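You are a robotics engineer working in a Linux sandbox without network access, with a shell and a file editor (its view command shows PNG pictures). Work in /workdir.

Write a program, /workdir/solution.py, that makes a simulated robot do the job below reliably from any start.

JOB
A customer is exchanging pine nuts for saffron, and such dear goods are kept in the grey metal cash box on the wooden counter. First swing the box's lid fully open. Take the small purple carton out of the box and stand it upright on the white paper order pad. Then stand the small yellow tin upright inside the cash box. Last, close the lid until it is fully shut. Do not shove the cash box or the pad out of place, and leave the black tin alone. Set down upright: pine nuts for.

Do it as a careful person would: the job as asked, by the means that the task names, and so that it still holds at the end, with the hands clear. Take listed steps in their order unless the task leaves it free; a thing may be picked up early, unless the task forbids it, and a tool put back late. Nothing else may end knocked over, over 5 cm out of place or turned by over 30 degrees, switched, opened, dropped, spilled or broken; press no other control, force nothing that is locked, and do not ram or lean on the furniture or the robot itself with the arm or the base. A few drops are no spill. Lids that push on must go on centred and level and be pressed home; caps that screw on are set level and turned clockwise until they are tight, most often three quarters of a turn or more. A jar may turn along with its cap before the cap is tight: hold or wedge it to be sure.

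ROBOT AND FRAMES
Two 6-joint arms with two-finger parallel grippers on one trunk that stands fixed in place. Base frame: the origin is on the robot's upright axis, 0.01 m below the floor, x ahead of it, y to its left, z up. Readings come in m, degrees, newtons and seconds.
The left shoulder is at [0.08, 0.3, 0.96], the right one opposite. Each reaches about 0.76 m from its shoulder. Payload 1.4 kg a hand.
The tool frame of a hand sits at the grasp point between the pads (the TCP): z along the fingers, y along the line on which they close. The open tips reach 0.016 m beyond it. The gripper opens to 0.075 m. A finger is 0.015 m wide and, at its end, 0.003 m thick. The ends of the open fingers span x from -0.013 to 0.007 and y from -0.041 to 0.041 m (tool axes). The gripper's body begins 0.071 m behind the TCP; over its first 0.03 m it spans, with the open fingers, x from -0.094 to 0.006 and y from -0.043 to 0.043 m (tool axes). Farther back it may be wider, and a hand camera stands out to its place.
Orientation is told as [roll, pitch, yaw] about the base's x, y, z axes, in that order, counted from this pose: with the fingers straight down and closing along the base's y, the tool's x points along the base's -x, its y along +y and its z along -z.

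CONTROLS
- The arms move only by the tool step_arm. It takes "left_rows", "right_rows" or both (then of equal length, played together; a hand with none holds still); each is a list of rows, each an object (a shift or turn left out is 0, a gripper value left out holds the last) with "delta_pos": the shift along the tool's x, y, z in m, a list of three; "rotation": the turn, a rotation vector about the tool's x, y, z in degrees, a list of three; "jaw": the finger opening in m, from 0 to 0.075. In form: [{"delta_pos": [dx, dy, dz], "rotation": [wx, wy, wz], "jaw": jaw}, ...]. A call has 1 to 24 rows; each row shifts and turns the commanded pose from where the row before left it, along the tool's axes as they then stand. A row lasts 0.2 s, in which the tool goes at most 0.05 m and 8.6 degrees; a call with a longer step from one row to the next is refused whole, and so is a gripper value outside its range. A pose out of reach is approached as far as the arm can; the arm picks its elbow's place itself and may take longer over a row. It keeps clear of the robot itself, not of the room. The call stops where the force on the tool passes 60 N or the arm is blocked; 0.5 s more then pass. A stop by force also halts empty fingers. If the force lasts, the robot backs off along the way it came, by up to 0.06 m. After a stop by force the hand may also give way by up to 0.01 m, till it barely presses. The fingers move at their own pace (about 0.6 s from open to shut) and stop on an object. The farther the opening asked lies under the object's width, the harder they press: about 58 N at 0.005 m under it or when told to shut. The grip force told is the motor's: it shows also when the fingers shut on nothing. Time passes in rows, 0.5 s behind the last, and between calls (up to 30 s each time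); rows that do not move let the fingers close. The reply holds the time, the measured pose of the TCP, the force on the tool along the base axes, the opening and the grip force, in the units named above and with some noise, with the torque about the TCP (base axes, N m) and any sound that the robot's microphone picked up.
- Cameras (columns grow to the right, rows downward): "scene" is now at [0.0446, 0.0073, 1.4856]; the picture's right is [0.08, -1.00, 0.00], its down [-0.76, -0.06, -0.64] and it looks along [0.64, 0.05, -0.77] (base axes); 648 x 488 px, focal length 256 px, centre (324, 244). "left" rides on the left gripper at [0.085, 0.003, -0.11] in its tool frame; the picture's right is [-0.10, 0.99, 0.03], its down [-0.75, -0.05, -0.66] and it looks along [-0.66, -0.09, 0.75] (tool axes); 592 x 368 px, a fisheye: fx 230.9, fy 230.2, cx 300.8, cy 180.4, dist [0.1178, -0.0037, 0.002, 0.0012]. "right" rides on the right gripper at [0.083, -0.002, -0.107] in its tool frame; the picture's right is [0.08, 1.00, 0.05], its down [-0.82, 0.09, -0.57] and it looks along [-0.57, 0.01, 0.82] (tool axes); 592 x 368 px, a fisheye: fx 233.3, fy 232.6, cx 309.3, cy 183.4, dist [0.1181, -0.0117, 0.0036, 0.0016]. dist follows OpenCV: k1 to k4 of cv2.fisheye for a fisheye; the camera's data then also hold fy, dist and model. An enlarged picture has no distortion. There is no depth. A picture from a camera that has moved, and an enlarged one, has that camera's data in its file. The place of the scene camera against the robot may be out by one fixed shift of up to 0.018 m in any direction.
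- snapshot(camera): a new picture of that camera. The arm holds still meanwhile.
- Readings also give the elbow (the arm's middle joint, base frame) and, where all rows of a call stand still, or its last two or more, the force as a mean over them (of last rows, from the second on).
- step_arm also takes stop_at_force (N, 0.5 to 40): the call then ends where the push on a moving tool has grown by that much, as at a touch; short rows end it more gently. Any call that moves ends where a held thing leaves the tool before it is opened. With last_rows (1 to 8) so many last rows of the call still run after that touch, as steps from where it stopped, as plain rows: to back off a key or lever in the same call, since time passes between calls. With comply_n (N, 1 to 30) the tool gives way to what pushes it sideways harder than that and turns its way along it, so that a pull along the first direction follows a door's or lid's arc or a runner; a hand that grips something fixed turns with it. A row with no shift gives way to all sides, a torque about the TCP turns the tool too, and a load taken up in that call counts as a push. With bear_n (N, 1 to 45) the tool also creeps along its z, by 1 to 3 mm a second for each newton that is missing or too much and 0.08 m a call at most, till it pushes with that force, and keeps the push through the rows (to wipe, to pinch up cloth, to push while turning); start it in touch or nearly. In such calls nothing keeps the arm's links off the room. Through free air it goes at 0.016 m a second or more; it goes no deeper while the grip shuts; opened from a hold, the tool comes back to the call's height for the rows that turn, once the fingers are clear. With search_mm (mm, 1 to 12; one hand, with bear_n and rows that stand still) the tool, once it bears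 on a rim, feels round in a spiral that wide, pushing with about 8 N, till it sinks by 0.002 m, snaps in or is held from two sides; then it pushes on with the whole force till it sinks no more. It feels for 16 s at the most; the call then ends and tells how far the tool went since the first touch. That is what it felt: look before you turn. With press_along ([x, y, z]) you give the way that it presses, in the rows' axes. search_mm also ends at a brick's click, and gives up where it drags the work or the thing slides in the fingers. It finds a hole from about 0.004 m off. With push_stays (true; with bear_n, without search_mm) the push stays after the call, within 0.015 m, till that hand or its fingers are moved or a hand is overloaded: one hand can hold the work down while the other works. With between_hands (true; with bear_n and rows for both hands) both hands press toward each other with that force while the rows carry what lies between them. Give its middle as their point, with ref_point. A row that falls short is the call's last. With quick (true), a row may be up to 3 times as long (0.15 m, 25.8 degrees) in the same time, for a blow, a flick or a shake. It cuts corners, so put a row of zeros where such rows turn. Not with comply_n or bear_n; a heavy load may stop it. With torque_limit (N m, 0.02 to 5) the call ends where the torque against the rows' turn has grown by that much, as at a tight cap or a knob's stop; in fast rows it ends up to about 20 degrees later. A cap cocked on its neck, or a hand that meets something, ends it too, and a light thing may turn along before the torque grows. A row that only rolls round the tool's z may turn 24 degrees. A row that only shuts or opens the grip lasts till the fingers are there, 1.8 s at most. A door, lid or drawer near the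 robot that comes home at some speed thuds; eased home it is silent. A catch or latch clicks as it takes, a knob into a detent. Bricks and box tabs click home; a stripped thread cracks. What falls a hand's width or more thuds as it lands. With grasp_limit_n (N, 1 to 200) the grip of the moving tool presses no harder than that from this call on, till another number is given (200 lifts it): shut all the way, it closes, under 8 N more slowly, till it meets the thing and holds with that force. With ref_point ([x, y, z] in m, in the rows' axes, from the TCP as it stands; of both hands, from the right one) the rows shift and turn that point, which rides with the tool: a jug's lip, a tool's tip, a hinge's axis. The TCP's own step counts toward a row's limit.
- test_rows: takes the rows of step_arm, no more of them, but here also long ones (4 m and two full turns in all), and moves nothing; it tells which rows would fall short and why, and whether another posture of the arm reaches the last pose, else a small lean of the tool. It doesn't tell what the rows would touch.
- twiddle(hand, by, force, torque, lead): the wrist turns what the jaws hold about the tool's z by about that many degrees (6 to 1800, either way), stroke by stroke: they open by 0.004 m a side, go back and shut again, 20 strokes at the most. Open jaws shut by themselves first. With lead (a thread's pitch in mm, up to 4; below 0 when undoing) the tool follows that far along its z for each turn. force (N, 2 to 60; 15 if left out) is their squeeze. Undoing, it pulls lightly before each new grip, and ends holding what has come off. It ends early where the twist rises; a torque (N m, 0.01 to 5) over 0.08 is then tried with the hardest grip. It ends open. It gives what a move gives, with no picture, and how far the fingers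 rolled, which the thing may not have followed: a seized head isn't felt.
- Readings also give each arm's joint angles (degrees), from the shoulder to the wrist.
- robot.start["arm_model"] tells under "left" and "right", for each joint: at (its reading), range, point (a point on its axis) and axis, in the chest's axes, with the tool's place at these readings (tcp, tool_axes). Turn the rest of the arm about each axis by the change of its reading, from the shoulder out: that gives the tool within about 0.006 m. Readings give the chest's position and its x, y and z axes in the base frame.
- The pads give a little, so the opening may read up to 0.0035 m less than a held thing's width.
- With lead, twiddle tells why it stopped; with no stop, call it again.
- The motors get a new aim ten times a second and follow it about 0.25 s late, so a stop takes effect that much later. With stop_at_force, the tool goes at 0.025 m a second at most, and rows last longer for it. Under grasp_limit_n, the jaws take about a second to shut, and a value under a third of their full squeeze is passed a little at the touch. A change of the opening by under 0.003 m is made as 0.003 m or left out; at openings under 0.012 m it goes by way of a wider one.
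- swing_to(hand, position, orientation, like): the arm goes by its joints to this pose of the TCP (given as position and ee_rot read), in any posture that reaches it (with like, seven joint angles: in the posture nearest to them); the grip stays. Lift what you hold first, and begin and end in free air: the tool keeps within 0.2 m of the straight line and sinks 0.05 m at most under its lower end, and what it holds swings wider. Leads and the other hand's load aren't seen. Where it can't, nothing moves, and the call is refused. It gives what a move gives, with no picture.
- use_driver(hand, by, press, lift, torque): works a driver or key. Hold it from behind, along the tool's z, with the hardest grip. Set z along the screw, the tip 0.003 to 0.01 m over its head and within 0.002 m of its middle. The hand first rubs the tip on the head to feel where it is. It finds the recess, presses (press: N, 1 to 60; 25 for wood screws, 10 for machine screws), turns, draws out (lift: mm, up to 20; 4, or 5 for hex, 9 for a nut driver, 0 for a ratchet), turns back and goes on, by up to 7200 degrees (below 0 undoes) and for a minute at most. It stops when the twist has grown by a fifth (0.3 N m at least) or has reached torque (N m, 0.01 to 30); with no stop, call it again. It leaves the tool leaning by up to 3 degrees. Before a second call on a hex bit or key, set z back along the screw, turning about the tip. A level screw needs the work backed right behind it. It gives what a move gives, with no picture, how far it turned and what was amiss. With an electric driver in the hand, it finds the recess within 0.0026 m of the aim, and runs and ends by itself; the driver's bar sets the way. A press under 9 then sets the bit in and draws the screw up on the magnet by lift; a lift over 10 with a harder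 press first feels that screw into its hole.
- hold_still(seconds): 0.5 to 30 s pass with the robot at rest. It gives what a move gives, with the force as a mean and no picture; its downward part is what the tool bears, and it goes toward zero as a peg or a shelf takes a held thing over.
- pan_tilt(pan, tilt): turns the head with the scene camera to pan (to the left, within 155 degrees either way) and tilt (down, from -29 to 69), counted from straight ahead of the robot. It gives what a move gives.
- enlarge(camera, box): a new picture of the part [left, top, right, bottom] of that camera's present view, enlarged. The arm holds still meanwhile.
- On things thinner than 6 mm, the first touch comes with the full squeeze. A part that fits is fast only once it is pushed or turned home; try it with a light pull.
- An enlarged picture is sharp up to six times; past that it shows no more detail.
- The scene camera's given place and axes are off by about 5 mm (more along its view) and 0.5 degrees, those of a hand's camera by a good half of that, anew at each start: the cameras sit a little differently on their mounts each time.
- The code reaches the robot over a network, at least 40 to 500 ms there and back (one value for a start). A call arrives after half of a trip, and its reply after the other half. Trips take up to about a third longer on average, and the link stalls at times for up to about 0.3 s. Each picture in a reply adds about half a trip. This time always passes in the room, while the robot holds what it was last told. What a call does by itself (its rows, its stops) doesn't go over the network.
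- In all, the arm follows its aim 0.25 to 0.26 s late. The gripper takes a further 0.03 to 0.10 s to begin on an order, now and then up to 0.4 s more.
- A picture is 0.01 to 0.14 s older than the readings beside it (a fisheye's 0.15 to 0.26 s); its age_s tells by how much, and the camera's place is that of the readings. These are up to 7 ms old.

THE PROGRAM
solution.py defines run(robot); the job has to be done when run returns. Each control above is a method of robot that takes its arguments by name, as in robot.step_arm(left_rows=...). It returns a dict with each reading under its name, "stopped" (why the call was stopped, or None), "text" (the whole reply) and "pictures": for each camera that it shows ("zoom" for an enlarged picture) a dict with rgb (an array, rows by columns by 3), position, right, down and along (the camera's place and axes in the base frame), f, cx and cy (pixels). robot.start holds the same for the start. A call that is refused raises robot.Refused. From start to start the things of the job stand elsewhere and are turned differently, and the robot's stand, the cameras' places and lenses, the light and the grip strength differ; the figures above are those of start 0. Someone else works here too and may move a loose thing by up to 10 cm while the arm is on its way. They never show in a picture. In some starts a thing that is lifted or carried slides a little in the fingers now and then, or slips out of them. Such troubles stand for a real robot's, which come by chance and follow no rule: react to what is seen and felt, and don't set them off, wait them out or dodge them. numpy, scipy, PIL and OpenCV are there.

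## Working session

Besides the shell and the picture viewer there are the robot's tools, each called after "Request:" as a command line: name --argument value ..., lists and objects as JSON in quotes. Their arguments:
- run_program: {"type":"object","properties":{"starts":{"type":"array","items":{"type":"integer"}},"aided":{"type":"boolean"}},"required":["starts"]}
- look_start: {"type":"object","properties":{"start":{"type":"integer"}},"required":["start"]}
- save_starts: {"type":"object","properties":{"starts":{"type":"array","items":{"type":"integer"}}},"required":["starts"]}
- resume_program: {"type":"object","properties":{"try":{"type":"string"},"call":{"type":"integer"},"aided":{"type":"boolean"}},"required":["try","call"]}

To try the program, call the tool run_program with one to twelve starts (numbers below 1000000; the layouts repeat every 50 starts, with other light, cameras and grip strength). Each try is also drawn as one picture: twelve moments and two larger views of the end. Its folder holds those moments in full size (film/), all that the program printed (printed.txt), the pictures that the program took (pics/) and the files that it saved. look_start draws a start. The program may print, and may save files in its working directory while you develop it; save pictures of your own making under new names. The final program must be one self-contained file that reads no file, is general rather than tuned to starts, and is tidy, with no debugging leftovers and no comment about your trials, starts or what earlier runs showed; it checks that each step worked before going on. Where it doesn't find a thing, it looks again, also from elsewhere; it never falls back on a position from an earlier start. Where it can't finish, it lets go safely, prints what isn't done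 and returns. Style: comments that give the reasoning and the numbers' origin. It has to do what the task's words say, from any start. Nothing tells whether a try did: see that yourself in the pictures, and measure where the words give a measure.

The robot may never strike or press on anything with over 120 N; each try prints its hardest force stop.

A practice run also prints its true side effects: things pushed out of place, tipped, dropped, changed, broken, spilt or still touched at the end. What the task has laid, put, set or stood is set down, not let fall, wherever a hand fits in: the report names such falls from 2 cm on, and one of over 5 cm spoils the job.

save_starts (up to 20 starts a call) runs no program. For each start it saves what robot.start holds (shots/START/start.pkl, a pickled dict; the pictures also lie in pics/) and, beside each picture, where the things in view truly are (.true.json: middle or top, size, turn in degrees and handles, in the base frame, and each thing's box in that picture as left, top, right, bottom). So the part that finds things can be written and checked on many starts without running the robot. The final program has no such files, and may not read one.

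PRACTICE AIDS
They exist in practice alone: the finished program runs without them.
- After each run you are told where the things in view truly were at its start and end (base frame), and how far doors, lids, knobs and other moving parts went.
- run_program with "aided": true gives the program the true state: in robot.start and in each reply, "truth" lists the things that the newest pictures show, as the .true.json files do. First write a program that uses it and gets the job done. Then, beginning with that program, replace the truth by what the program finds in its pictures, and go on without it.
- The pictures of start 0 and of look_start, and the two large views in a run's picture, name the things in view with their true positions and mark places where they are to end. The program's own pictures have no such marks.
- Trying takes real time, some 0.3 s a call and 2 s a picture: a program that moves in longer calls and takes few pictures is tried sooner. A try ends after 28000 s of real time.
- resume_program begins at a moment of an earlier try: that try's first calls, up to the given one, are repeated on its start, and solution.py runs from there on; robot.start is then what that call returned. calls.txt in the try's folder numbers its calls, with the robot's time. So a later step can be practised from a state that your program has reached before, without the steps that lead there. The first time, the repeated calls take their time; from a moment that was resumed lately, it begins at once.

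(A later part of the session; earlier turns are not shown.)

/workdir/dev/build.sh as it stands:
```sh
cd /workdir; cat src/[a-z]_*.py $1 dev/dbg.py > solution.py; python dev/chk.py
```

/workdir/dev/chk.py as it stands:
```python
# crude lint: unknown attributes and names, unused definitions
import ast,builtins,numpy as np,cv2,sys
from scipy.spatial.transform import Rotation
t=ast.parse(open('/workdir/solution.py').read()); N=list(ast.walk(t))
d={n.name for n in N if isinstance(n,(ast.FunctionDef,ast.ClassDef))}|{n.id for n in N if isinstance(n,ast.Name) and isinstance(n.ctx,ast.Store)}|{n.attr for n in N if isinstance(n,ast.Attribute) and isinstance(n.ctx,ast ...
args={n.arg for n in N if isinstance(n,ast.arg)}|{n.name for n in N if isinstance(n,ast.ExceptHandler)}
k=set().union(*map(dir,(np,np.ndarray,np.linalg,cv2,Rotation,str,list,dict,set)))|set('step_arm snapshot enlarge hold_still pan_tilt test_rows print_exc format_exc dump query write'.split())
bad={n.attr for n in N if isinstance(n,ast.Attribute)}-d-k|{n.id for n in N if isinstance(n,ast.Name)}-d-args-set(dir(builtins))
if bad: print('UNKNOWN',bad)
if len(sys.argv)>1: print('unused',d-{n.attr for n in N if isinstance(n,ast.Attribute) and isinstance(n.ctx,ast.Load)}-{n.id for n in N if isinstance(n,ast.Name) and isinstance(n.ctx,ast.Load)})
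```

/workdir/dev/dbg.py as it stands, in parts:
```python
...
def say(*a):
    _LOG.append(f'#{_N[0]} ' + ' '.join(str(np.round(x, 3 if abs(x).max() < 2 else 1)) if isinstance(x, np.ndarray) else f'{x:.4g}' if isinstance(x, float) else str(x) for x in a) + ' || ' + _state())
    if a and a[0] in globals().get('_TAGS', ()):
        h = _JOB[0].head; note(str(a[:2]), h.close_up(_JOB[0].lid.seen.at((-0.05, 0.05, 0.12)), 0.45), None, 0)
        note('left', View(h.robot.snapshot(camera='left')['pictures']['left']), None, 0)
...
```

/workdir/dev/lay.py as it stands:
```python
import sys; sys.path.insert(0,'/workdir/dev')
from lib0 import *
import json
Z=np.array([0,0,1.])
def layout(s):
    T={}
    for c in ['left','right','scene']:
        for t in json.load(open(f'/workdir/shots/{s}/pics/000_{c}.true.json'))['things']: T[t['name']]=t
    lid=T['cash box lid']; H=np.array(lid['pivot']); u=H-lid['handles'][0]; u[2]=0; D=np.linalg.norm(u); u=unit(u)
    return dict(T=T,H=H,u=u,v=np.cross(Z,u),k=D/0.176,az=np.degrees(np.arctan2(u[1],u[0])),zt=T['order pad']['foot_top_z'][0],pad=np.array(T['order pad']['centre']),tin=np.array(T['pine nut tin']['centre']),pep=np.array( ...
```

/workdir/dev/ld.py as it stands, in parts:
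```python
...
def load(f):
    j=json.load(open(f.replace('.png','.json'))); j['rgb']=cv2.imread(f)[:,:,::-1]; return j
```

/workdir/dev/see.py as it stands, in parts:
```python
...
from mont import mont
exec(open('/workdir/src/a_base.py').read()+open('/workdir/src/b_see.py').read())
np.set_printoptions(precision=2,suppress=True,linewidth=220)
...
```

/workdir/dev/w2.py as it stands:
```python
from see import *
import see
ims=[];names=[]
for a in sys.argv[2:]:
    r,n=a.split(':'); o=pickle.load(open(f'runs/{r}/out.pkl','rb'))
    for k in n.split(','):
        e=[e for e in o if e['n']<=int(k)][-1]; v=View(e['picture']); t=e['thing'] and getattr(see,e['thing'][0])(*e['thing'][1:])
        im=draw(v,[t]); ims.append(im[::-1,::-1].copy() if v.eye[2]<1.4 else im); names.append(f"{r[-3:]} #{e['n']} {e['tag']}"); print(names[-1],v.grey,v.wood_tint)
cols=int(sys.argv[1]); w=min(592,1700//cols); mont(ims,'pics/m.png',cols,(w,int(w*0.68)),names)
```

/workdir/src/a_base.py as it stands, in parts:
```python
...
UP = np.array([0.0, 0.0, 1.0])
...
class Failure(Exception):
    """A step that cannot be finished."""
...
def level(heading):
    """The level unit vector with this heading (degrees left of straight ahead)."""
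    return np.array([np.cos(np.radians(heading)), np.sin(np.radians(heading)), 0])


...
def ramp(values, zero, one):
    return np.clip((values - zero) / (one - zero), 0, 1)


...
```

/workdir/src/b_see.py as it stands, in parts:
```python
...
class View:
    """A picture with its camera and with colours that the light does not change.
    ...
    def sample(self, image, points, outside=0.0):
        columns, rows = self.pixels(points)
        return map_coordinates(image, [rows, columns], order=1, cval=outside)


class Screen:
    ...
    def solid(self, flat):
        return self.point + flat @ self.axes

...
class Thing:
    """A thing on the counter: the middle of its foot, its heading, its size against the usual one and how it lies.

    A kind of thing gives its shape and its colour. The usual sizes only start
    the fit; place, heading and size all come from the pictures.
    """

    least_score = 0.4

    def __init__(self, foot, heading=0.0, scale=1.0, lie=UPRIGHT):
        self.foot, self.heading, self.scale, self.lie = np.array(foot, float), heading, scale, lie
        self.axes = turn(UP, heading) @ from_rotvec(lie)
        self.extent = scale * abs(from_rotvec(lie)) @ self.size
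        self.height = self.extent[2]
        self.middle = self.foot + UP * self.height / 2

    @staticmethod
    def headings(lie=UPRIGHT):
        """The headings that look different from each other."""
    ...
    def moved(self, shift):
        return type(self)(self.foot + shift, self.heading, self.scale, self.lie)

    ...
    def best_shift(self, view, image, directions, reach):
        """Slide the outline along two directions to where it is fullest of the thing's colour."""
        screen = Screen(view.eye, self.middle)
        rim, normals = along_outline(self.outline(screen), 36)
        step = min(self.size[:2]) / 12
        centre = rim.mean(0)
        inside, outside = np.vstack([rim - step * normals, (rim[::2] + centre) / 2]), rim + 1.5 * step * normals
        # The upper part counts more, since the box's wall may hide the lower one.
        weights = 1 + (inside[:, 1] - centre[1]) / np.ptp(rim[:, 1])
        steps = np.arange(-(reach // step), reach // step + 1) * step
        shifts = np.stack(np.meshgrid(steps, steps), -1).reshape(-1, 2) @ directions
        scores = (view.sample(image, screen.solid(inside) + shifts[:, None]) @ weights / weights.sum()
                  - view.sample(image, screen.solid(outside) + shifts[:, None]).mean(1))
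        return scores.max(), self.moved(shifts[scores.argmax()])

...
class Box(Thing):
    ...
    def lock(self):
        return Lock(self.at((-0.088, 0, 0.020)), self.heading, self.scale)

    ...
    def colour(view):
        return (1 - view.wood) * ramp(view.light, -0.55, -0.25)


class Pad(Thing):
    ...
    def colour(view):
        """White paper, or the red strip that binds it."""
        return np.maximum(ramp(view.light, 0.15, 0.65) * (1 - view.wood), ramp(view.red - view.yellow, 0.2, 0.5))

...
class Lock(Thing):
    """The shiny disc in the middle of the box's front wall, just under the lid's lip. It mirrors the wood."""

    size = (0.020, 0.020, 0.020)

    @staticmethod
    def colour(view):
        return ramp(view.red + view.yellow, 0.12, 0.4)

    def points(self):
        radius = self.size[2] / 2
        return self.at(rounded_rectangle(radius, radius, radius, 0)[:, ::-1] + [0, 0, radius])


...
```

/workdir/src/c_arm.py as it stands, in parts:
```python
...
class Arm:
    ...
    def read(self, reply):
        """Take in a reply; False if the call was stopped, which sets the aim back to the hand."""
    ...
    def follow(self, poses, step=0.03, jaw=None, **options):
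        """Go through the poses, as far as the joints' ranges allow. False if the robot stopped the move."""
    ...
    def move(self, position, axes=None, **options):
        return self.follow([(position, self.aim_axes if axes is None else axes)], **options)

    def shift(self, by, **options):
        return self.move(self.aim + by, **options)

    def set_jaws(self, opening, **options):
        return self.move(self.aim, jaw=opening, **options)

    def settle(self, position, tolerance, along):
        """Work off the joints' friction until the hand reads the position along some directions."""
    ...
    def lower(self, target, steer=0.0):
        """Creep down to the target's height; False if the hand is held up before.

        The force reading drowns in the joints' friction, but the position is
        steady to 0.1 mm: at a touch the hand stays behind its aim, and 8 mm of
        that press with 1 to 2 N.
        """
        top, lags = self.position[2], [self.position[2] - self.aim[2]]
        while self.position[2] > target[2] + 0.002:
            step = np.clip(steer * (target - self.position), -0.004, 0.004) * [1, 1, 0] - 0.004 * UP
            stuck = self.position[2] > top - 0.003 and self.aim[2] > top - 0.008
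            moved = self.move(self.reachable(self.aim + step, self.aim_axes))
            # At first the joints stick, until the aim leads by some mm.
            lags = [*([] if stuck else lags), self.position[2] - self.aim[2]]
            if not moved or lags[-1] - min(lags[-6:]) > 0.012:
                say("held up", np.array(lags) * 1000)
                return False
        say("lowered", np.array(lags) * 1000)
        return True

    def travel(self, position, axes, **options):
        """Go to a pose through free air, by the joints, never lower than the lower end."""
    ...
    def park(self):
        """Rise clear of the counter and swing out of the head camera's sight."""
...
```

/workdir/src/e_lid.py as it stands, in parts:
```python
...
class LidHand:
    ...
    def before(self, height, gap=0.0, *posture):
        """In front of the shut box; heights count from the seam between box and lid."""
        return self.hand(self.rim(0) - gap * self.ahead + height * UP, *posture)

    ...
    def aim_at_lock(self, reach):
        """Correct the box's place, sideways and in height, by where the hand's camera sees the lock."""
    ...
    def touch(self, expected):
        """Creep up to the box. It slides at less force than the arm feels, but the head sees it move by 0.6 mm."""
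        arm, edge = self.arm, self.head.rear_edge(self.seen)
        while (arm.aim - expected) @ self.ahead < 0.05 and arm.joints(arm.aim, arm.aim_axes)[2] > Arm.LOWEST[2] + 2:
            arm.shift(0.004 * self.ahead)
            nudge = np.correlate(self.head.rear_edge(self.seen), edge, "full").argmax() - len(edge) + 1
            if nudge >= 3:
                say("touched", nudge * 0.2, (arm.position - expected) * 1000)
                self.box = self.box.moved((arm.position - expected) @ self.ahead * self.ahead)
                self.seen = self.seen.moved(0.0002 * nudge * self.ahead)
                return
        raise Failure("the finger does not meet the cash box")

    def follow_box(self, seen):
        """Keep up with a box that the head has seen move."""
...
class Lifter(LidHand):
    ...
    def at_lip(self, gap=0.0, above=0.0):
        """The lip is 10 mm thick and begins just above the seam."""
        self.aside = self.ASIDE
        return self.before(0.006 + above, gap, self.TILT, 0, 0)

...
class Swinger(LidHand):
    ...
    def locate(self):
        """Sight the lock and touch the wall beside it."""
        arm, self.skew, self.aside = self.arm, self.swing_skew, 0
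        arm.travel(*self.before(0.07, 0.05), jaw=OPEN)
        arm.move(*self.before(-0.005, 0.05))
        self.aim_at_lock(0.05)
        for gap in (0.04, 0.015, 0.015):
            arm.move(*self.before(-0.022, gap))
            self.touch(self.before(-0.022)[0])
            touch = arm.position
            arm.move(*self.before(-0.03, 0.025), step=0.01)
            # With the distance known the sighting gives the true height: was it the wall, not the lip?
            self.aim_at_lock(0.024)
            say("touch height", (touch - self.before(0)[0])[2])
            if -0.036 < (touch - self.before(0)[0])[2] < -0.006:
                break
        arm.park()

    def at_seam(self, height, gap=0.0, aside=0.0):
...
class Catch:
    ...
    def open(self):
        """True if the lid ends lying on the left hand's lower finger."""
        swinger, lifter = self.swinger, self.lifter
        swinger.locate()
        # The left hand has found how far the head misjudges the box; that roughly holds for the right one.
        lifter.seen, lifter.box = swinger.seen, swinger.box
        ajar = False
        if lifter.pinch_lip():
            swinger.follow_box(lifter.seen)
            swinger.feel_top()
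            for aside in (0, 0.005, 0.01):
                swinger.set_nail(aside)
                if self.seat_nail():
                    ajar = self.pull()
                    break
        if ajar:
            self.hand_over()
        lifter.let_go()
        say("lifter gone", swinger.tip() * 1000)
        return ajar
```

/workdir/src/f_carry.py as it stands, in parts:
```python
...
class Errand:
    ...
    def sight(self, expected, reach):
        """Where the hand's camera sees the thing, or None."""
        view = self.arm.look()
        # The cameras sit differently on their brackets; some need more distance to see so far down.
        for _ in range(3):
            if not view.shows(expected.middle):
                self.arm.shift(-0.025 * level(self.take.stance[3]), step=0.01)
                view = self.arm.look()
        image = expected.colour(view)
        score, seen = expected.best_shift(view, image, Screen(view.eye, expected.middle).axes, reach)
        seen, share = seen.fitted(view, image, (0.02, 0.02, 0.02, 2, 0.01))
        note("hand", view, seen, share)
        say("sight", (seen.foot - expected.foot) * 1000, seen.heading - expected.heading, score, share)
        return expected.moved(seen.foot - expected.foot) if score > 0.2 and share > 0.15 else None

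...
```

View /workdir/pics/m.png

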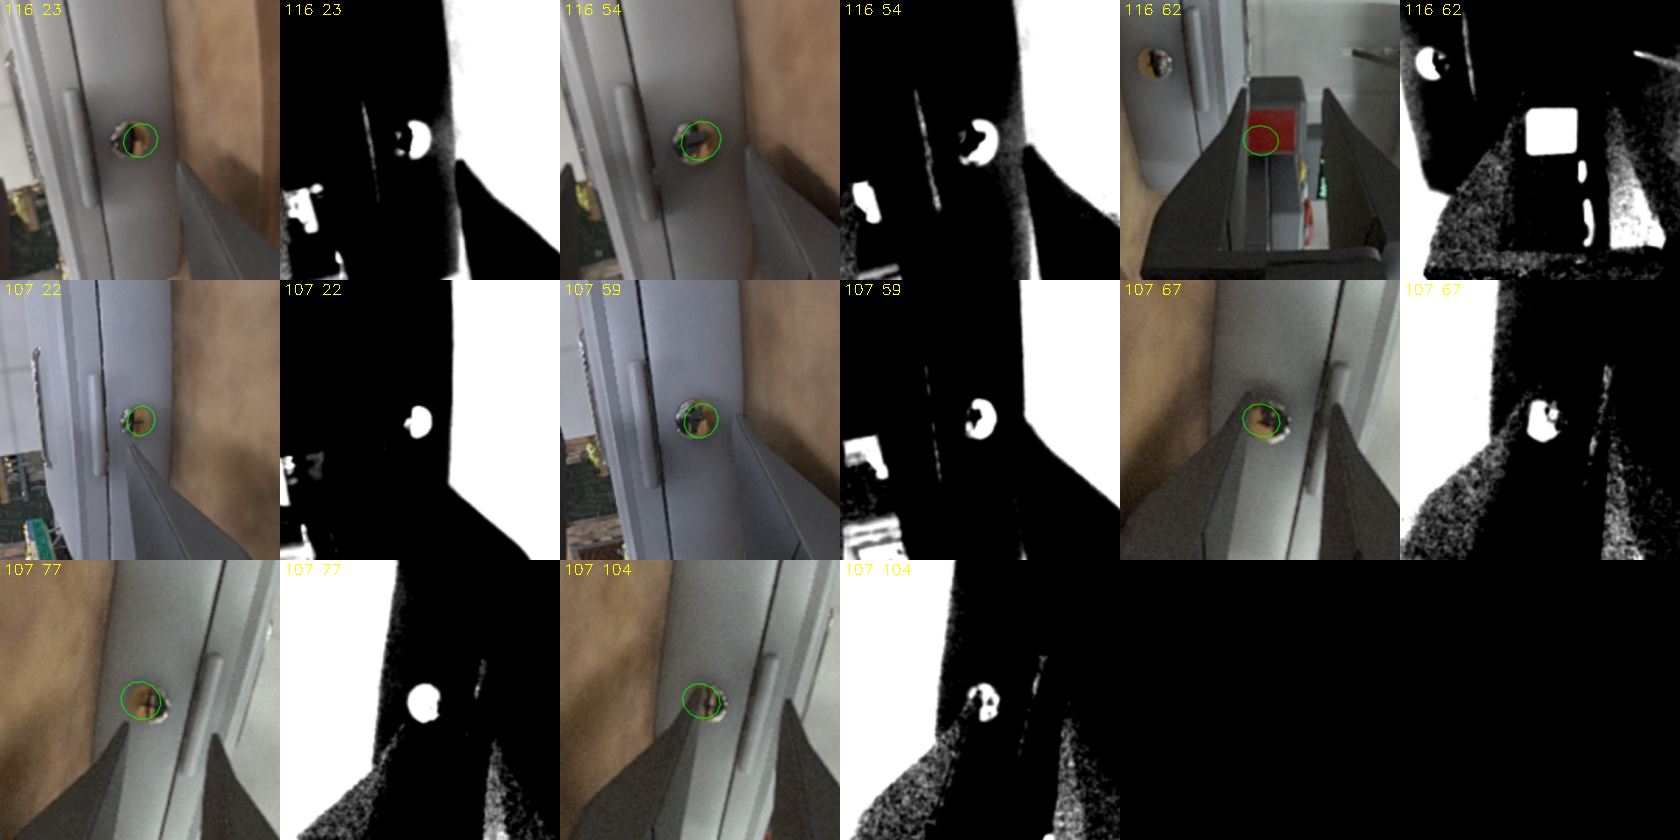

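```bash
cd /workdir && cat > dev/sub.py <<'E'
def sub(f,a,b):
    s=open(f).read(); assert s.count(a)==1,(f,a,s.count(a)); open(f,'w').write(s.replace(a,b))
B,S,A,H,E,F,G=['/workdir/src/'+n+'.py' for n in 'a_base b_see c_arm d_head e_lid f_carry g_job'.split()]
E
python - <<'X'
exec(open('dev/sub.py').read())
sub(S,'''    least_score = 0.4

''','''    least_score = 0.4
    apartness = 1           # how much its own colour just outside the outline speaks against a match

''')
sub(S,'                  - view.sample(image, screen.solid(outside)','                  - self.apartness * view.sample(image, screen.solid(outside)')
sub(S,'''    size = (0.020, 0.020, 0.020)
''','''    size = (0.020, 0.020, 0.020)
    least_score = 0.3
    apartness = 2           # or a corner of the counter would pass for it
''')
sub(S,'''        return ramp(view.red + view.yellow, 0.12, 0.4)
''','''        """Warm, but not plain red."""
        return ramp(view.red + view.yellow, 0.12, 0.4) * ramp(view.red - view.yellow, 0.6, 0.35)
''')
sub(E,'''        """Creep up to the box. It slides at less force than the arm feels, but the head sees it move by 0.6 mm."""
''','''        """Creep up to the box; False if the finger misses it.

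        The box slides at less force than the arm feels, but the head sees it move by 0.6 mm.
        """
''')
sub(E,'''            arm.shift(0.004 * self.ahead)
''','''            arm.shift(0.004 * self.ahead + np.clip(0.4 * (expected - arm.position), -0.002, 0.002) * UP)
''')
sub(E,'''                return
        raise Failure("the finger does not meet the cash box")
''','''                return True
        return False
''')
sub(E,'''        for _ in range(3):
            arm.move(*self.at_lip(0.03), step=0.015)
            self.aim_at_lock(0.03)
            arm.move(*self.at_lip(0.018), step=0.008)
            arm.settle(self.at_lip()[0], 0.0015, np.array([self.leftward, UP]))
            self.touch(self.at_lip()[0])
            arm.set_jaws''','''        # From above, the fingers cannot hide the lock.
        arm.move(*self.at_lip(0.04, 0.05), step=0.015)
        self.aim_at_lock(0.055)
        for _ in range(4):
            arm.move(*self.at_lip(0.035), step=0.015)
            self.aim_at_lock(0.028)
            arm.move(*self.at_lip(0.02), step=0.008)
            arm.settle(self.at_lip()[0], 0.0015, np.array([self.leftward, UP]))
            if not self.touch(self.at_lip()[0]):
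                continue
            arm.set_jaws''')
sub(E,'''            self.touch(self.before(-0.022)[0])
            touch = arm.position
''','''            touched, touch = self.touch(self.before(-0.022)[0]), arm.position
''')
sub(E,'''            if -0.036 < (touch - self.before(0)[0])[2] < -0.006:
                break
        arm.park()
''','''            if touched and -0.036 < (touch - self.before(0)[0])[2] < -0.006:
                break
        arm.park()
        return touched
''')
sub(E,'"""Sight the lock and touch the wall beside it."""','"""Sight the lock and touch the wall beside it; False if the finger misses the box."""')
sub(E,'''        swinger.locate()
        # The left hand has found how far the head misjudges the box; that roughly holds for the right one.
        lifter.seen, lifter.box = swinger.seen, swinger.box
''','''        if not swinger.locate():
            return False
        # About half of the left hand's correction is the head's error, and so holds for the right one too.
        lifter.seen, lifter.box = swinger.seen, swinger.seen.moved((swinger.box.foot - swinger.seen.foot) / 2)
''')
X
sh dev/build.sh; cat > dev/t43.py <<'E'
from see import *
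import glob
g=np.random.default_rng(0); out=[]
for r in sorted(glob.glob('runs/08[0-9]*')+glob.glob('runs/09[24]*')):
    try:o=pickle.load(open(r+'/out.pkl','rb'))
    except: continue
    for x in o:
        if x['tag'] in('lock','head lock'):
            v=View(x['picture']); t=Lock(*x['thing'][1:]); D=np.array([level(t.heading+90),UP]) if x['tag']=='lock' else np.eye(3)[:2]
            v.red=v.red+v.grey[0]-x['grey'][0]; v.yellow=v.yellow+v.grey[1]-x['grey'][1]
            s,n=t.best_shift(v,Lock.colour(v),D,0.07 if x['tag']=='lock' else 0.05); d=np.linalg.norm(n.foot-t.foot)*1000; out.append(s)
            if d>3 or s<0.4: print(r[5:],x['n'],x['tag'],round(s,2),((n.foot-t.foot)@D.T*1000).round())
print(len(out),np.percentile(out,[5,25,50]))
E
python dev/t43.py
```

```text
UNKNOWN {'_JOB'}
084_start64 55 lock 0.54 [0. 3.]
085_start50 64 lock 0.28 [2. 8.]
086_start52 190 lock 0.17 [17. 38.]
086_start56 51 lock 0.5 [0. 3.]
086_start61 24 lock 0.69 [ 0. -3.]
086_start80 73 lock 0.23 [12. 33.]
086_start97 165 lock 0.09 [20. 52.]
089_start64 57 lock 0.54 [-2.  3.]
089_start80 72 lock 0.17 [-3. 10.]
092_start101 61 lock 0.52 [18. 67.]
092_start101 69 lock 0.37 [3. 5.]
092_start103 73 lock 0.29 [0. 5.]
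092_start103 89 lock 0.52 [0. 3.]
092_start110 23 lock 0.52 [0. 3.]
092_start97 117 lock 0.13 [12. 53.]
094_start103 70 lock 0.38 [0. 0.]
094_start104 60 lock 0.46 [-2.  3.]
094_start116 23 lock 0.36 [-2.  3.]
094_start116 54 lock 0.44 [18. 57.]
094_start116 62 lock 0.39 [ 43. -57.]
185 [0.38 0.54 0.68]
```

```bash
cd /workdir && python dev/w2.py 3 092_start101:61 094_start116:54 092_start97:117 089_start80:72 092_start103:73 085_start50:64 >/dev/null
```

```text
(no output)
```

View /workdir/pics/m.png

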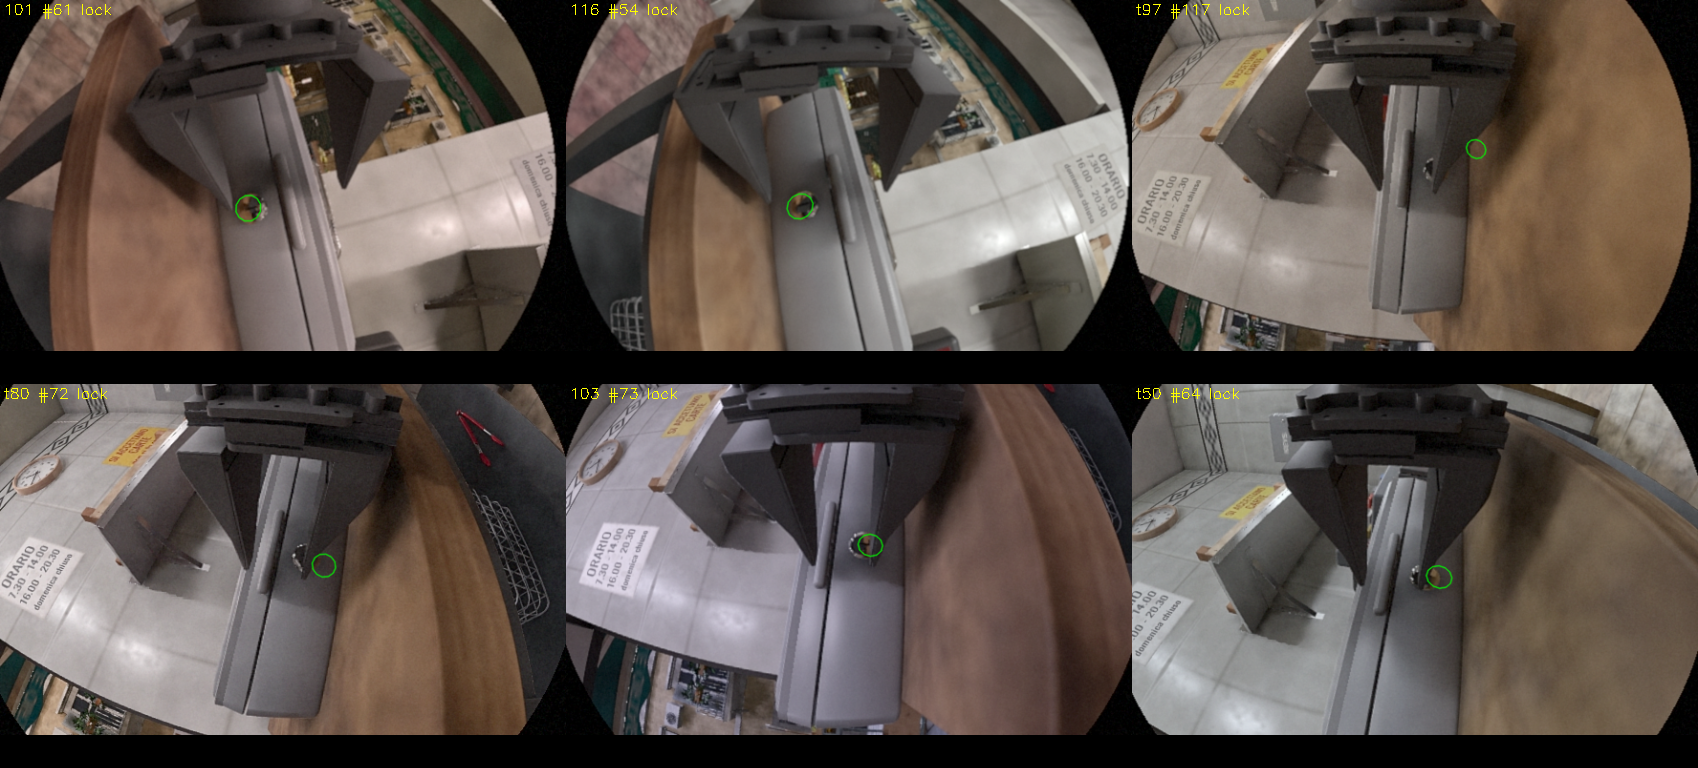

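```bash
cd /workdir && python - <<'X'
exec(open('dev/sub.py').read())
sub(E,'''            arm.move(*self.at_lip(0.035), step=0.015)
            self.aim_at_lock(0.028)
            arm.move(*self.at_lip(0.02), step=0.008)
''','''            arm.follow([self.at_lip(0.035), self.at_lip(0.035, 0.02)], step=0.015)
            self.aim_at_lock(0.028)
            arm.follow([self.at_lip(0.035), self.at_lip(0.02)], step=0.008)
''')
sub(E,'# From above, the fingers cannot hide the lock.','# At the lip\'s height the lower finger would hide the lock.')
sub(E,'''        for _ in range(4):
            arm.follow([self.at_lip(0.035), self.at_lip(0.035, 0.02)], step=0.015)
''','''        for _ in range(4):
            arm.move(*self.at_lip(0.035, 0.018), step=0.015)
''')
sub(E,'''            if not self.touch(self.at_lip()[0]):
                continue
            arm.set_jaws(0, grasp_limit_n=200)
            say("lip", arm.width, (arm.position - self.at_lip()[0]) * 1000)
            if 0.004 < arm.width < 0.015:
                return True
            arm.set_jaws(self.JAWS)
''','''            if self.touch(self.at_lip()[0]):
                arm.set_jaws(0, grasp_limit_n=200)
                say("lip", arm.width, (arm.position - self.at_lip()[0]) * 1000)
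                if 0.004 < arm.width < 0.015:
                    return True
                arm.set_jaws(self.JAWS)
            arm.move(*self.at_lip(0.035), step=0.015)
''')
sub(E,'self.before(-0.005, 0.05)','self.before(0.01, 0.05)')
X
sh dev/build.sh
```

```text
UNKNOWN {'_JOB'}
```

Request:
run_program --starts '[116,120,121,122,123,124,125,128]' --aided true

```text
start 116: the program ran to its end; ended at 238 s after 200 calls; force stops 0; side effects: none; picture: runs/095_start116/film.png
truly, at the start (base frame, m): cash box lid middle [0.548, -0.015, 0.98], turned to -0.0 degrees (shut 0.0, open 105.0); saffron carton middle [0.53, -0.013, 0.938], turned 83.0 degrees; order pad middle [0.636, -0.28, 0.909], turned -109.0 degrees; pine nut tin middle [0.487, -0.195, 0.933], turned -74.0 degrees; pepper tin middle [0.411, -0.385, 0.933], turned 100.0 degrees; cash box middle [0.55, -0.016, 0.931], turned -97.0 degrees; cash register void key middle [0.658, -0.41, 1.073], slid to -0.0 (shut 0.0, open 0.004); cash register drawer release key middle [0.655, -0.462, 1.073], slid to -0.0 (shut 0.0, open 0.004); cash register drawer middle [0.658, -0.56, 0.939], slid to 0.0 (shut 0.0, open 0.24)
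truly, at the end (base frame, m): cash box lid middle [0.584, -0.012, 0.98], turned to -0.0 degrees (shut 0.0, open 105.0); saffron carton middle [0.532, -0.043, 0.938], turned 69.0 degrees; order pad middle [0.636, -0.28, 0.909], turned -109.0 degrees; pine nut tin middle [0.487, -0.195, 0.933], turned -74.0 degrees; pepper tin middle [0.411, -0.385, 0.933], turned 100.0 degrees; cash register drawer release key middle [0.655, -0.462, 1.073], slid to -0.0 (shut 0.0, open 0.004); cash register void key middle [0.658, -0.41, 1.073], slid to -0.0 (shut 0.0, open 0.004); cash register total key middle [0.649, -0.566, 1.073], slid to -0.0 (shut 0.0, open 0.004); cash register juice key middle [0.705, -0.465, 1.073], slid to -0.0 (shut 0.0, open 0.004); cash register chestnuts key middle [0.702, -0.517, 1.073], slid to -0.0 (shut 0.0, open 0.004); cash register bag key middle [0.708, -0.413, 1.073], slid to -0.0 (shut 0.0, open 0.004)
truly, parts that move: cash box lid turns from 0 (shut) to 105 (open) degrees: -0 at the start, -0 to 105 on the way, -0 at the end; cash register void key slides from 0 (shut) to 4 (open) mm: -0 at the start, -0 to -0 on the way, -0 at the end; cash register drawer release key slides from 0 (shut) to 4 (open) mm: -0 at the start, -0 to -0 on the way, -0 at the end; cash register drawer slides from 0 (shut) to 240 (open) mm: 0 at the start, 0 to 0 on the way, 0 at the end; cash register bag key slides from 0 (shut) to 4 (open) mm: -0 at the start, -0 to -0 on the way, -0 at the end; cash register total key slides from 0 (shut) to 4 (open) mm: -0 at the start, -0 to -0 on the way, -0 at the end; cash register juice key slides from 0 (shut) to 4 (open) mm: -0 at the start, -0 to -0 on the way, -0 at the end; cash register chestnuts key slides from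 0 (shut) to 4 (open) mm: -0 at the start, -0 to -0 on the way, -0 at the end
Not done: open the lid, stand the carton on the pad, stand the tin in the box, shut the lid (another try would shove the cash box out of place).

start 120: the program ran to its end; ended at 371 s after 280 calls; force stops 0; side effects: none; picture: runs/095_start120/film.png
truly, at the start (base frame, m): cash box lid middle [0.577, 0.018, 0.99], turned to -0.0 degrees (shut 0.0, open 105.0); order pad middle [0.638, -0.256, 0.913], turned -67.0 degrees; pine nut tin middle [0.402, -0.238, 0.938], turned 101.0 degrees; pepper tin middle [0.411, -0.355, 0.938], turned 65.0 degrees; cash register drawer release key middle [0.628, -0.475, 1.078], slid to -0.0 (shut 0.0, open 0.004); cash register void key middle [0.631, -0.423, 1.078], slid to -0.0 (shut 0.0, open 0.004); cash register total key middle [0.62, -0.578, 1.078], slid to -0.0 (shut 0.0, open 0.004); cash box middle [0.579, 0.018, 0.937], turned -88.0 degrees; cash register drawer middle [0.629, -0.573, 0.943], slid to 0.0 (shut 0.0, open 0.24); cash register juice key middle [0.677, -0.478, 1.078], slid to -0.0 (shut 0.0, open 0.004); cash register chestnuts key middle [0.674, -0.53, 1.078], slid to -0.0 (shut 0.0, open 0.004)
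truly, at the end (base frame, m): cash box lid middle [0.585, 0.017, 0.99], turned to -0.0 degrees (shut 0.0, open 105.0); saffron carton middle [0.642, -0.264, 0.947], turned 91.0 degrees; order pad middle [0.638, -0.256, 0.913], turned -67.0 degrees; pine nut tin middle [0.58, 0.01, 0.942], turned 160.0 degrees; cash box top [0.588, 0.017, 0.913], turned -89.0 degrees; pepper tin middle [0.411, -0.355, 0.938], turned 65.0 degrees; cash register drawer release key middle [0.628, -0.475, 1.078], slid to -0.0 (shut 0.0, open 0.004); cash register void key middle [0.631, -0.423, 1.078], slid to -0.0 (shut 0.0, open 0.004); cash register total key middle [0.62, -0.578, 1.078], slid to -0.0 (shut 0.0, open 0.004); cash register juice key middle [0.677, -0.478, 1.078], slid to -0.0 (shut 0.0, open 0.004); cash register bag key middle [0.681, -0.426, 1.078], slid to -0.0 (shut 0.0, open 0.004); cash register chestnuts key middle [0.674, -0.53, 1.078], slid to -0.0 (shut 0.0, open 0.004); cash register drawer middle [0.629, -0.573, 0.943], slid to 0.0 (shut 0.0, open 0.24); cash register parsley key middle [0.67, -0.582, 1.078], slid to -0.0 (shut 0.0, open 0.004)
truly, parts that move: cash box lid turns from 0 (shut) to 105 (open) degrees: -0 at the start, -0 to 105 on the way, -0 at the end; cash register drawer release key slides from 0 (shut) to 4 (open) mm: -0 at the start, -0 to -0 on the way, -0 at the end; cash register void key slides from 0 (shut) to 4 (open) mm: -0 at the start, -0 to -0 on the way, -0 at the end; cash register total key slides from 0 (shut) to 4 (open) mm: -0 at the start, -0 to -0 on the way, -0 at the end; cash register drawer slides from 0 (shut) to 240 (open) mm: 0 at the start, 0 to 0 on the way, 0 at the end; cash register juice key slides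 from 0 (shut) to 4 (open) mm: -0 at the start, -0 to -0 on the way, -0 at the end; cash register chestnuts key slides from 0 (shut) to 4 (open) mm: -0 at the start, -0 to -0 on the way, -0 at the end; cash register bag key slides from 0 (shut) to 4 (open) mm: -0 at the start, -0 to -0 on the way, -0 at the end
Done.

start 121: the program ran to its end; ended at 533 s after 382 calls; force stops 0; side effects: none; picture: runs/095_start121/film.png
truly, at the start (base frame, m): cash box lid middle [0.597, 0.096, 0.967], turned to -0.0 degrees (shut 0.0, open 105.0); saffron carton middle [0.579, 0.096, 0.926], turned 91.0 degrees; order pad middle [0.656, -0.136, 0.896], turned -22.0 degrees; pine nut tin middle [0.464, 0.016, 0.921], turned 107.0 degrees; pepper tin middle [0.467, -0.293, 0.921], turned 41.0 degrees; cash box middle [0.599, 0.096, 0.918], turned -89.0 degrees; cash register void key middle [0.697, -0.336, 1.06], slid to -0.0 (shut 0.0, open 0.004); cash register drawer release key middle [0.698, -0.388, 1.06], slid to -0.0 (shut 0.0, open 0.004); cash register drawer middle [0.709, -0.486, 0.926], slid to 0.0 (shut 0.0, open 0.24)
truly, at the end (base frame, m): cash box lid middle [0.61, 0.094, 0.967], turned to -0.0 degrees (shut 0.0, open 105.0); saffron carton middle [0.638, -0.141, 0.93], turned 17.0 degrees; order pad middle [0.656, -0.136, 0.896], turned -22.0 degrees; pine nut tin middle [0.646, 0.137, 0.925], turned 136.0 degrees; cash box top [0.612, 0.094, 0.896], turned -90.0 degrees; pepper tin middle [0.467, -0.293, 0.921], turned 41.0 degrees; cash register drawer release key middle [0.698, -0.388, 1.06], slid to -0.0 (shut 0.0, open 0.004); cash register total key middle [0.7, -0.492, 1.06], slid to -0.0 (shut 0.0, open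 0.004); cash register void key middle [0.697, -0.336, 1.06], slid to -0.0 (shut 0.0, open 0.004)
truly, parts that move: cash box lid turns from 0 (shut) to 105 (open) degrees: -0 at the start, -0 to 105 on the way, -0 at the end; cash register void key slides from 0 (shut) to 4 (open) mm: -0 at the start, -0 to -0 on the way, -0 at the end; cash register drawer release key slides from 0 (shut) to 4 (open) mm: -0 at the start, -0 to -0 on the way, -0 at the end; cash register drawer slides from 0 (shut) to 240 (open) mm: 0 at the start, 0 to 0 on the way, 0 at the end; cash register total key slides from 0 (shut) to 4 (open) mm: -0 at the start, -0 to -0 on the way, -0 at the end; cash register bag key slides from 0 (shut) to 4 (open) mm: -0 at the start, -0 to -0 on the way, -0 at the end; cash register juice key slides from 0 (shut) to 4 (open) mm: -0 at the start, -0 to -0 on the way, -0 at the end; cash register granita key slides from 0 (shut) to 4 (open) mm: -0 at the start, -0 to -0 on the way, -0 at the end
Done.

start 122: the program ran to its end; ended at 476 s after 305 calls; force stops 0; side effects: pinoli tipped; pinoli was dropped, not set down; pine nut tin was let fall 8 cm into its place; picture: runs/095_start122/film.png
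truly, at the start (base frame, m): cash box lid middle [0.563, 0.092, 0.969], turned to -0.0 degrees (shut 0.0, open 105.0); saffron carton middle [0.547, 0.089, 0.933], turned 101.0 degrees; order pad middle [0.657, -0.248, 0.902], turned -132.0 degrees; pine nut tin middle [0.437, -0.071, 0.927], turned 42.0 degrees; pepper tin middle [0.459, -0.312, 0.927], turned 49.0 degrees; cash box middle [0.565, 0.092, 0.923], turned -79.0 degrees; cash register void key middle [0.686, -0.391, 1.067], slid to -0.0 (shut 0.0, open 0.004); cash register drawer release key middle [0.689, -0.443, 1.067], slid to -0.0 (shut 0.0, open 0.004)
truly, at the end (base frame, m): cash box lid middle [0.699, 0.109, 1.023], turned to 105.0 degrees (shut 0.0, open 105.0); saffron carton middle [0.656, -0.241, 0.937], turned 92.0 degrees; order pad middle [0.657, -0.248, 0.902], turned -132.0 degrees; pine nut tin middle [0.62, 0.054, 0.924], turned 101.0 degrees; cash box top [0.579, 0.09, 0.902], turned -81.0 degrees; pepper tin middle [0.459, -0.312, 0.927], turned 49.0 degrees; cash register void key middle [0.686, -0.391, 1.067], slid to -0.0 (shut 0.0, open 0.004); cash register drawer release key middle [0.689, -0.443, 1.067], slid to -0.0 (shut 0.0, open 0.004); cash register total key middle [0.694, -0.547, 1.067], slid to -0.0 (shut 0.0, open 0.004)
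truly, parts that move: cash box lid turns from 0 (shut) to 105 (open) degrees: -0 at the start, -0 to 105 on the way, 105 at the end; cash register void key slides from 0 (shut) to 4 (open) mm: -0 at the start, -0 to -0 on the way, -0 at the end; cash register drawer release key slides from 0 (shut) to 4 (open) mm: -0 at the start, -0 to -0 on the way, -0 at the end; cash register total key slides from 0 (shut) to 4 (open) mm: -0 at the start, -0 to -0 on the way, -0 at the end; cash register bag key slides from 0 (shut) to 4 (open) mm: -0 at the start, -0 to -0 on the way, -0 at the end; cash register granita key slides from 0 (shut) to 4 (open) mm: -0 at the start, -0 to -0 on the way, -0 at the end; cash register juice key slides from 0 (shut) to 4 (open) mm: -0 at the start, -0 to -0 on the way, -0 at the end; cash register wine key slides from 0 (shut) to 4 (open) mm: -0 at the start, -0 to -0 on the way, -0 at the end
Not done: stand the tin in the box, shut the lid (no hand can bring the yellow tin to its place).

start 123: the program ran to its end; ended at 488 s after 349 calls; force stops 0; side effects: none; picture: runs/095_start123/film.png
truly, at the start (base frame, m): cash box lid middle [0.556, -0.031, 0.97], turned to -0.0 degrees (shut 0.0, open 105.0); saffron carton middle [0.538, -0.03, 0.926], turned 86.0 degrees; order pad middle [0.598, -0.269, 0.896], turned 47.0 degrees; pine nut tin middle [0.403, -0.152, 0.923], turned 101.0 degrees; pepper tin middle [0.401, -0.416, 0.923], turned 60.0 degrees; cash box middle [0.559, -0.031, 0.919], turned -94.0 degrees; cash register void key middle [0.626, -0.463, 1.061], slid to -0.0 (shut 0.0, open 0.004); cash register drawer release key middle [0.625, -0.515, 1.061], slid to -0.0 (shut 0.0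, open 0.004); cash register bag key middle [0.676, -0.464, 1.061], slid to -0.0 (shut 0.0, open 0.004)
truly, at the end (base frame, m): cash box lid middle [0.566, -0.029, 0.97], turned to -0.0 degrees (shut 0.0, open 105.0); saffron carton middle [0.608, -0.269, 0.93], turned -13.0 degrees; order pad middle [0.598, -0.269, 0.896], turned 47.0 degrees; pine nut tin middle [0.573, -0.036, 0.927], turned 83.0 degrees; cash box top [0.568, -0.029, 0.896], turned -95.0 degrees; pepper tin middle [0.401, -0.416, 0.923], turned 60.0 degrees; cash register void key middle [0.626, -0.463, 1.061], slid to -0.0 (shut 0.0, open 0.004); cash register drawer release key middle [0.625, -0.515, 1.061], slid to -0.0 (shut 0.0, open 0.004); cash register total key middle [0.622, -0.619, 1.061], slid to -0.0 (shut 0.0, open 0.004); cash register bag key middle [0.676, -0.464, 1.061], slid to -0.0 (shut 0.0, open 0.004); cash register juice key middle [0.675, -0.516, 1.061], slid to -0.0 (shut 0.0, open 0.004); cash register chestnuts key middle [0.673, -0.568, 1.061], slid to -0.0 (shut 0.0, open 0.004); cash register drawer middle [0.63, -0.613, 0.927], slid to 0.0 (shut 0.0, open 0.24); cash register parsley key middle [0.672, -0.62, 1.061], slid to -0.0 (shut 0.0, open 0.004)
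truly, parts that move: cash box lid turns from 0 (shut) to 105 (open) degrees: -0 at the start, -0 to 105 on the way, -0 at the end; cash register void key slides from 0 (shut) to 4 (open) mm: -0 at the start, -0 to -0 on the way, -0 at the end; cash register drawer release key slides from 0 (shut) to 4 (open) mm: -0 at the start, -0 to -0 on the way, -0 at the end; cash register bag key slides from 0 (shut) to 4 (open) mm: -0 at the start, -0 to -0 on the way, -0 at the end; cash register juice key slides from 0 (shut) to 4 (open) mm: -0 at the start, -0 to -0 on the way, -0 at the end; cash register total key slides from 0 (shut) to 4 (open) mm: -0 at the start, -0 to -0 on the way, -0 at the end; cash register chestnuts key slides from 0 (shut) to 4 (open) mm: -0 at the start, -0 to -0 on the way, -0 at the end; cash register drawer slides from 0 (shut) to 240 (open) mm: 0 at the start, 0 to 0 on the way, 0 at the end
Done.

start 124: the program ran to its end; ended at 511 s after 402 calls; force stops 0; side effects: none; picture: runs/095_start124/film.png
truly, at the start (base frame, m): cash box lid middle [0.534, 0.072, 0.972], turned to -0.0 degrees (shut 0.0, open 105.0); saffron carton middle [0.518, 0.072, 0.936], turned 88.0 degrees; order pad middle [0.601, -0.264, 0.905], turned -19.0 degrees; pine nut tin middle [0.498, -0.098, 0.931], turned 112.0 degrees; pepper tin middle [0.394, -0.291, 0.931], turned 144.0 degrees; cash box middle [0.536, 0.072, 0.926], turned -92.0 degrees; cash register drawer middle [0.63, -0.538, 0.935], slid to 0.0 (shut 0.0, open 0.24); cash register void key middle [0.623, -0.388, 1.07], slid to -0.0 (shut 0.0, open 0.004); cash register drawer release key middle [0.622, -0.44, 1.07], slid to -0.0 (shut 0.0, open 0.004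); cash register total key middle [0.622, -0.544, 1.07], slid to -0.0 (shut 0.0, open 0.004); cash register bag key middle [0.673, -0.388, 1.07], slid to -0.0 (shut 0.0, open 0.004); cash register juice key middle [0.672, -0.44, 1.07], slid to -0.0 (shut 0.0, open 0.004); cash register chestnuts key middle [0.672, -0.492, 1.07], slid to -0.0 (shut 0.0, open 0.004)
truly, at the end (base frame, m): cash box lid middle [0.53, 0.048, 0.972], turned to -0.0 degrees (shut 0.0, open 105.0); saffron carton middle [0.512, 0.049, 0.936], turned 96.0 degrees; order pad middle [0.601, -0.264, 0.905], turned -19.0 degrees; pine nut tin middle [0.498, -0.098, 0.931], turned 112.0 degrees; pepper tin middle [0.394, -0.291, 0.931], turned 144.0 degrees; cash register drawer release key middle [0.622, -0.44, 1.07], slid to -0.0 (shut 0.0, open 0.004); cash register void key middle [0.623, -0.388, 1.07], slid to -0.0 (shut 0.0, open 0.004); cash register total key middle [0.622, -0.544, 1.07], slid to -0.0 (shut 0.0, open 0.004); cash register juice key middle [0.672, -0.44, 1.07], slid to -0.0 (shut 0.0, open 0.004); cash register chestnuts key middle [0.672, -0.492, 1.07], slid to -0.0 (shut 0.0, open 0.004); cash register bag key middle [0.673, -0.388, 1.07], slid to -0.0 (shut 0.0, open 0.004); cash register drawer middle [0.63, -0.538, 0.935], slid to 0.0 (shut 0.0, open 0.24); cash register parsley key middle [0.672, -0.544, 1.07], slid to -0.0 (shut 0.0, open 0.004)
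truly, parts that move: cash box lid turns from 0 (shut) to 105 (open) degrees: -0 at the start, -0 to 8.1 on the way, -0 at the end; cash register drawer slides from 0 (shut) to 240 (open) mm: 0 at the start, 0 to 0 on the way, 0 at the end; cash register void key slides from 0 (shut) to 4 (open) mm: -0 at the start, -0 to -0 on the way, -0 at the end; cash register drawer release key slides from 0 (shut) to 4 (open) mm: -0 at the start, -0 to -0 on the way, -0 at the end; cash register total key slides from 0 (shut) to 4 (open) mm: -0 at the start, -0 to -0 on the way, -0 at the end; cash register bag key slides from 0 (shut) to 4 (open) mm: -0 at the start, -0 to -0 on the way, -0 at the end; cash register juice key slides from 0 (shut) to 4 (open) mm: -0 at the start, -0 to -0 on the way, -0 at the end; cash register chestnuts key slides from 0 (shut) to 4 (open) mm: -0 at the start, -0 to -0 on the way, -0 at the end
Not done: open the lid, stand the carton on the pad, stand the tin in the box, shut the lid (the lid does not come up).

start 125: the program ran to its end; ended at 403 s after 276 calls; force stops 0; side effects: none; picture: runs/095_start125/film.png
truly, at the start (base frame, m): cash box lid middle [0.561, 0.026, 0.967], turned to -0.0 degrees (shut 0.0, open 105.0); saffron carton middle [0.544, 0.024, 0.925], turned 96.0 degrees; order pad middle [0.568, -0.233, 0.897], turned -38.0 degrees; pine nut tin middle [0.433, -0.224, 0.922], turned -81.0 degrees; pepper tin middle [0.405, -0.352, 0.922], turned 116.0 degrees; cash box middle [0.563, 0.026, 0.918], turned -84.0 degrees; cash register void key middle [0.634, -0.413, 1.061], slid to -0.0 (shut 0.0, open 0.004); cash register drawer release key middle [0.633, -0.465, 1.061],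 slid to -0.0 (shut 0.0, open 0.004)
truly, at the end (base frame, m): cash box lid middle [0.577, 0.024, 0.967], turned to -0.0 degrees (shut 0.0, open 105.0); saffron carton middle [0.576, -0.231, 0.929], turned 60.0 degrees; order pad middle [0.572, -0.233, 0.897], turned -37.0 degrees; pine nut tin middle [0.58, 0.035, 0.926], turned -82.0 degrees; cash box top [0.579, 0.024, 0.897], turned -86.0 degrees; pepper tin middle [0.405, -0.352, 0.922], turned 116.0 degrees; cash register void key middle [0.634, -0.413, 1.061], slid to -0.0 (shut 0.0, open 0.004); cash register drawer release key middle [0.633, -0.465, 1.061], slid to -0.0 (shut 0.0, open 0.004); cash register total key middle [0.632, -0.569, 1.061], slid to -0.0 (shut 0.0, open 0.004); cash register bag key middle [0.684, -0.414, 1.061], slid to -0.0 (shut 0.0, open 0.004); cash register juice key middle [0.683, -0.466, 1.061], slid to -0.0 (shut 0.0, open 0.004); cash register chestnuts key middle [0.682, -0.518, 1.061], slid to -0.0 (shut 0.0, open 0.004); cash register parsley key middle [0.682, -0.57, 1.061], slid to -0.0 (shut 0.0, open 0.004); cash register drawer middle [0.64, -0.563, 0.927], slid to 0.0 (shut 0.0, open 0.24)
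truly, parts that move: cash box lid turns from 0 (shut) to 105 (open) degrees: -0 at the start, -0 to 105 on the way, -0 at the end; cash register void key slides from 0 (shut) to 4 (open) mm: -0 at the start, -0 to -0 on the way, -0 at the end; cash register drawer release key slides from 0 (shut) to 4 (open) mm: -0 at the start, -0 to -0 on the way, -0 at the end; cash register bag key slides from 0 (shut) to 4 (open) mm: -0 at the start, -0 to -0 on the way, -0 at the end; cash register total key slides from 0 (shut) to 4 (open) mm: -0 at the start, -0 to -0 on the way, -0 at the end; cash register juice key slides from 0 (shut) to 4 (open) mm: -0 at the start, -0 to -0 on the way, -0 at the end; cash register chestnuts key slides from 0 (shut) to 4 (open) mm: -0 at the start, -0 to -0 on the way, -0 at the end; cash register parsley key slides from 0 (shut) to 4 (open) mm: -0 at the start, -0 to -0 on the way, -0 at the end
Done.

start 128: the program ran to its end; ended at 434 s after 315 calls; force stops 0; side effects: none; picture: runs/095_start128/film.png
truly, at the start (base frame, m): cash box lid middle [0.557, 0.035, 0.976], turned to -0.0 degrees (shut 0.0, open 105.0); saffron carton middle [0.539, 0.033, 0.933], turned 96.0 degrees; order pad middle [0.576, -0.222, 0.904], turned 34.0 degrees; pine nut tin middle [0.429, -0.102, 0.931], turned 152.0 degrees; pepper tin middle [0.403, -0.337, 0.931], turned 131.0 degrees; cash box middle [0.559, 0.035, 0.927], turned -84.0 degrees; cash register void key middle [0.634, -0.398, 1.069], slid to -0.0 (shut 0.0, open 0.004); cash register drawer release key middle [0.633, -0.45, 1.069], slid to -0.0 (shut 0.0, open 0.004)
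truly, at the end (base frame, m): cash box lid middle [0.567, 0.034, 0.976], turned to -0.0 degrees (shut 0.0, open 105.0); saffron carton middle [0.581, -0.222, 0.937], turned 104.0 degrees; order pad middle [0.576, -0.222, 0.904], turned 34.0 degrees; pine nut tin middle [0.569, 0.037, 0.935], turned 152.0 degrees; cash box top [0.569, 0.034, 0.904], turned -85.0 degrees; pepper tin middle [0.403, -0.337, 0.931], turned 131.0 degrees; cash register drawer release key middle [0.633, -0.45, 1.069], slid to -0.0 (shut 0.0, open 0.004); cash register void key middle [0.634, -0.398, 1.069], slid to -0.0 (shut 0.0, open 0.004); cash register total key middle [0.629, -0.554, 1.069], slid to -0.0 (shut 0.0, open 0.004); cash register juice key middle [0.683, -0.451, 1.069], slid to -0.0 (shut 0.0, open 0.004); cash register bag key middle [0.684, -0.4, 1.069], slid to -0.0 (shut 0.0, open 0.004); cash register chestnuts key middle [0.681, -0.503, 1.069], slid to -0.0 (shut 0.0, open 0.004); cash register drawer middle [0.638, -0.548, 0.935], slid to 0.0 (shut 0.0, open 0.24); cash register parsley key middle [0.679, -0.555, 1.069], slid to -0.0 (shut 0.0, open 0.004)
truly, parts that move: cash box lid turns from 0 (shut) to 105 (open) degrees: -0 at the start, -0 to 105 on the way, -0 at the end; cash register void key slides from 0 (shut) to 4 (open) mm: -0 at the start, -0 to -0 on the way, -0 at the end; cash register drawer release key slides from 0 (shut) to 4 (open) mm: -0 at the start, -0 to -0 on the way, -0 at the end; cash register bag key slides from 0 (shut) to 4 (open) mm: -0 at the start, -0 to -0 on the way, -0 at the end; cash register total key slides from 0 (shut) to 4 (open) mm: -0 at the start, -0 to -0 on the way, -0 at the end; cash register juice key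 slides from 0 (shut) to 4 (open) mm: -0 at the start, -0 to -0 on the way, -0 at the end; cash register chestnuts key slides from 0 (shut) to 4 (open) mm: -0 at the start, -0 to -0 on the way, -0 at the end; cash register drawer slides from 0 (shut) to 240 (open) mm: 0 at the start, 0 to 0 on the way, 0 at the end
Done.
```

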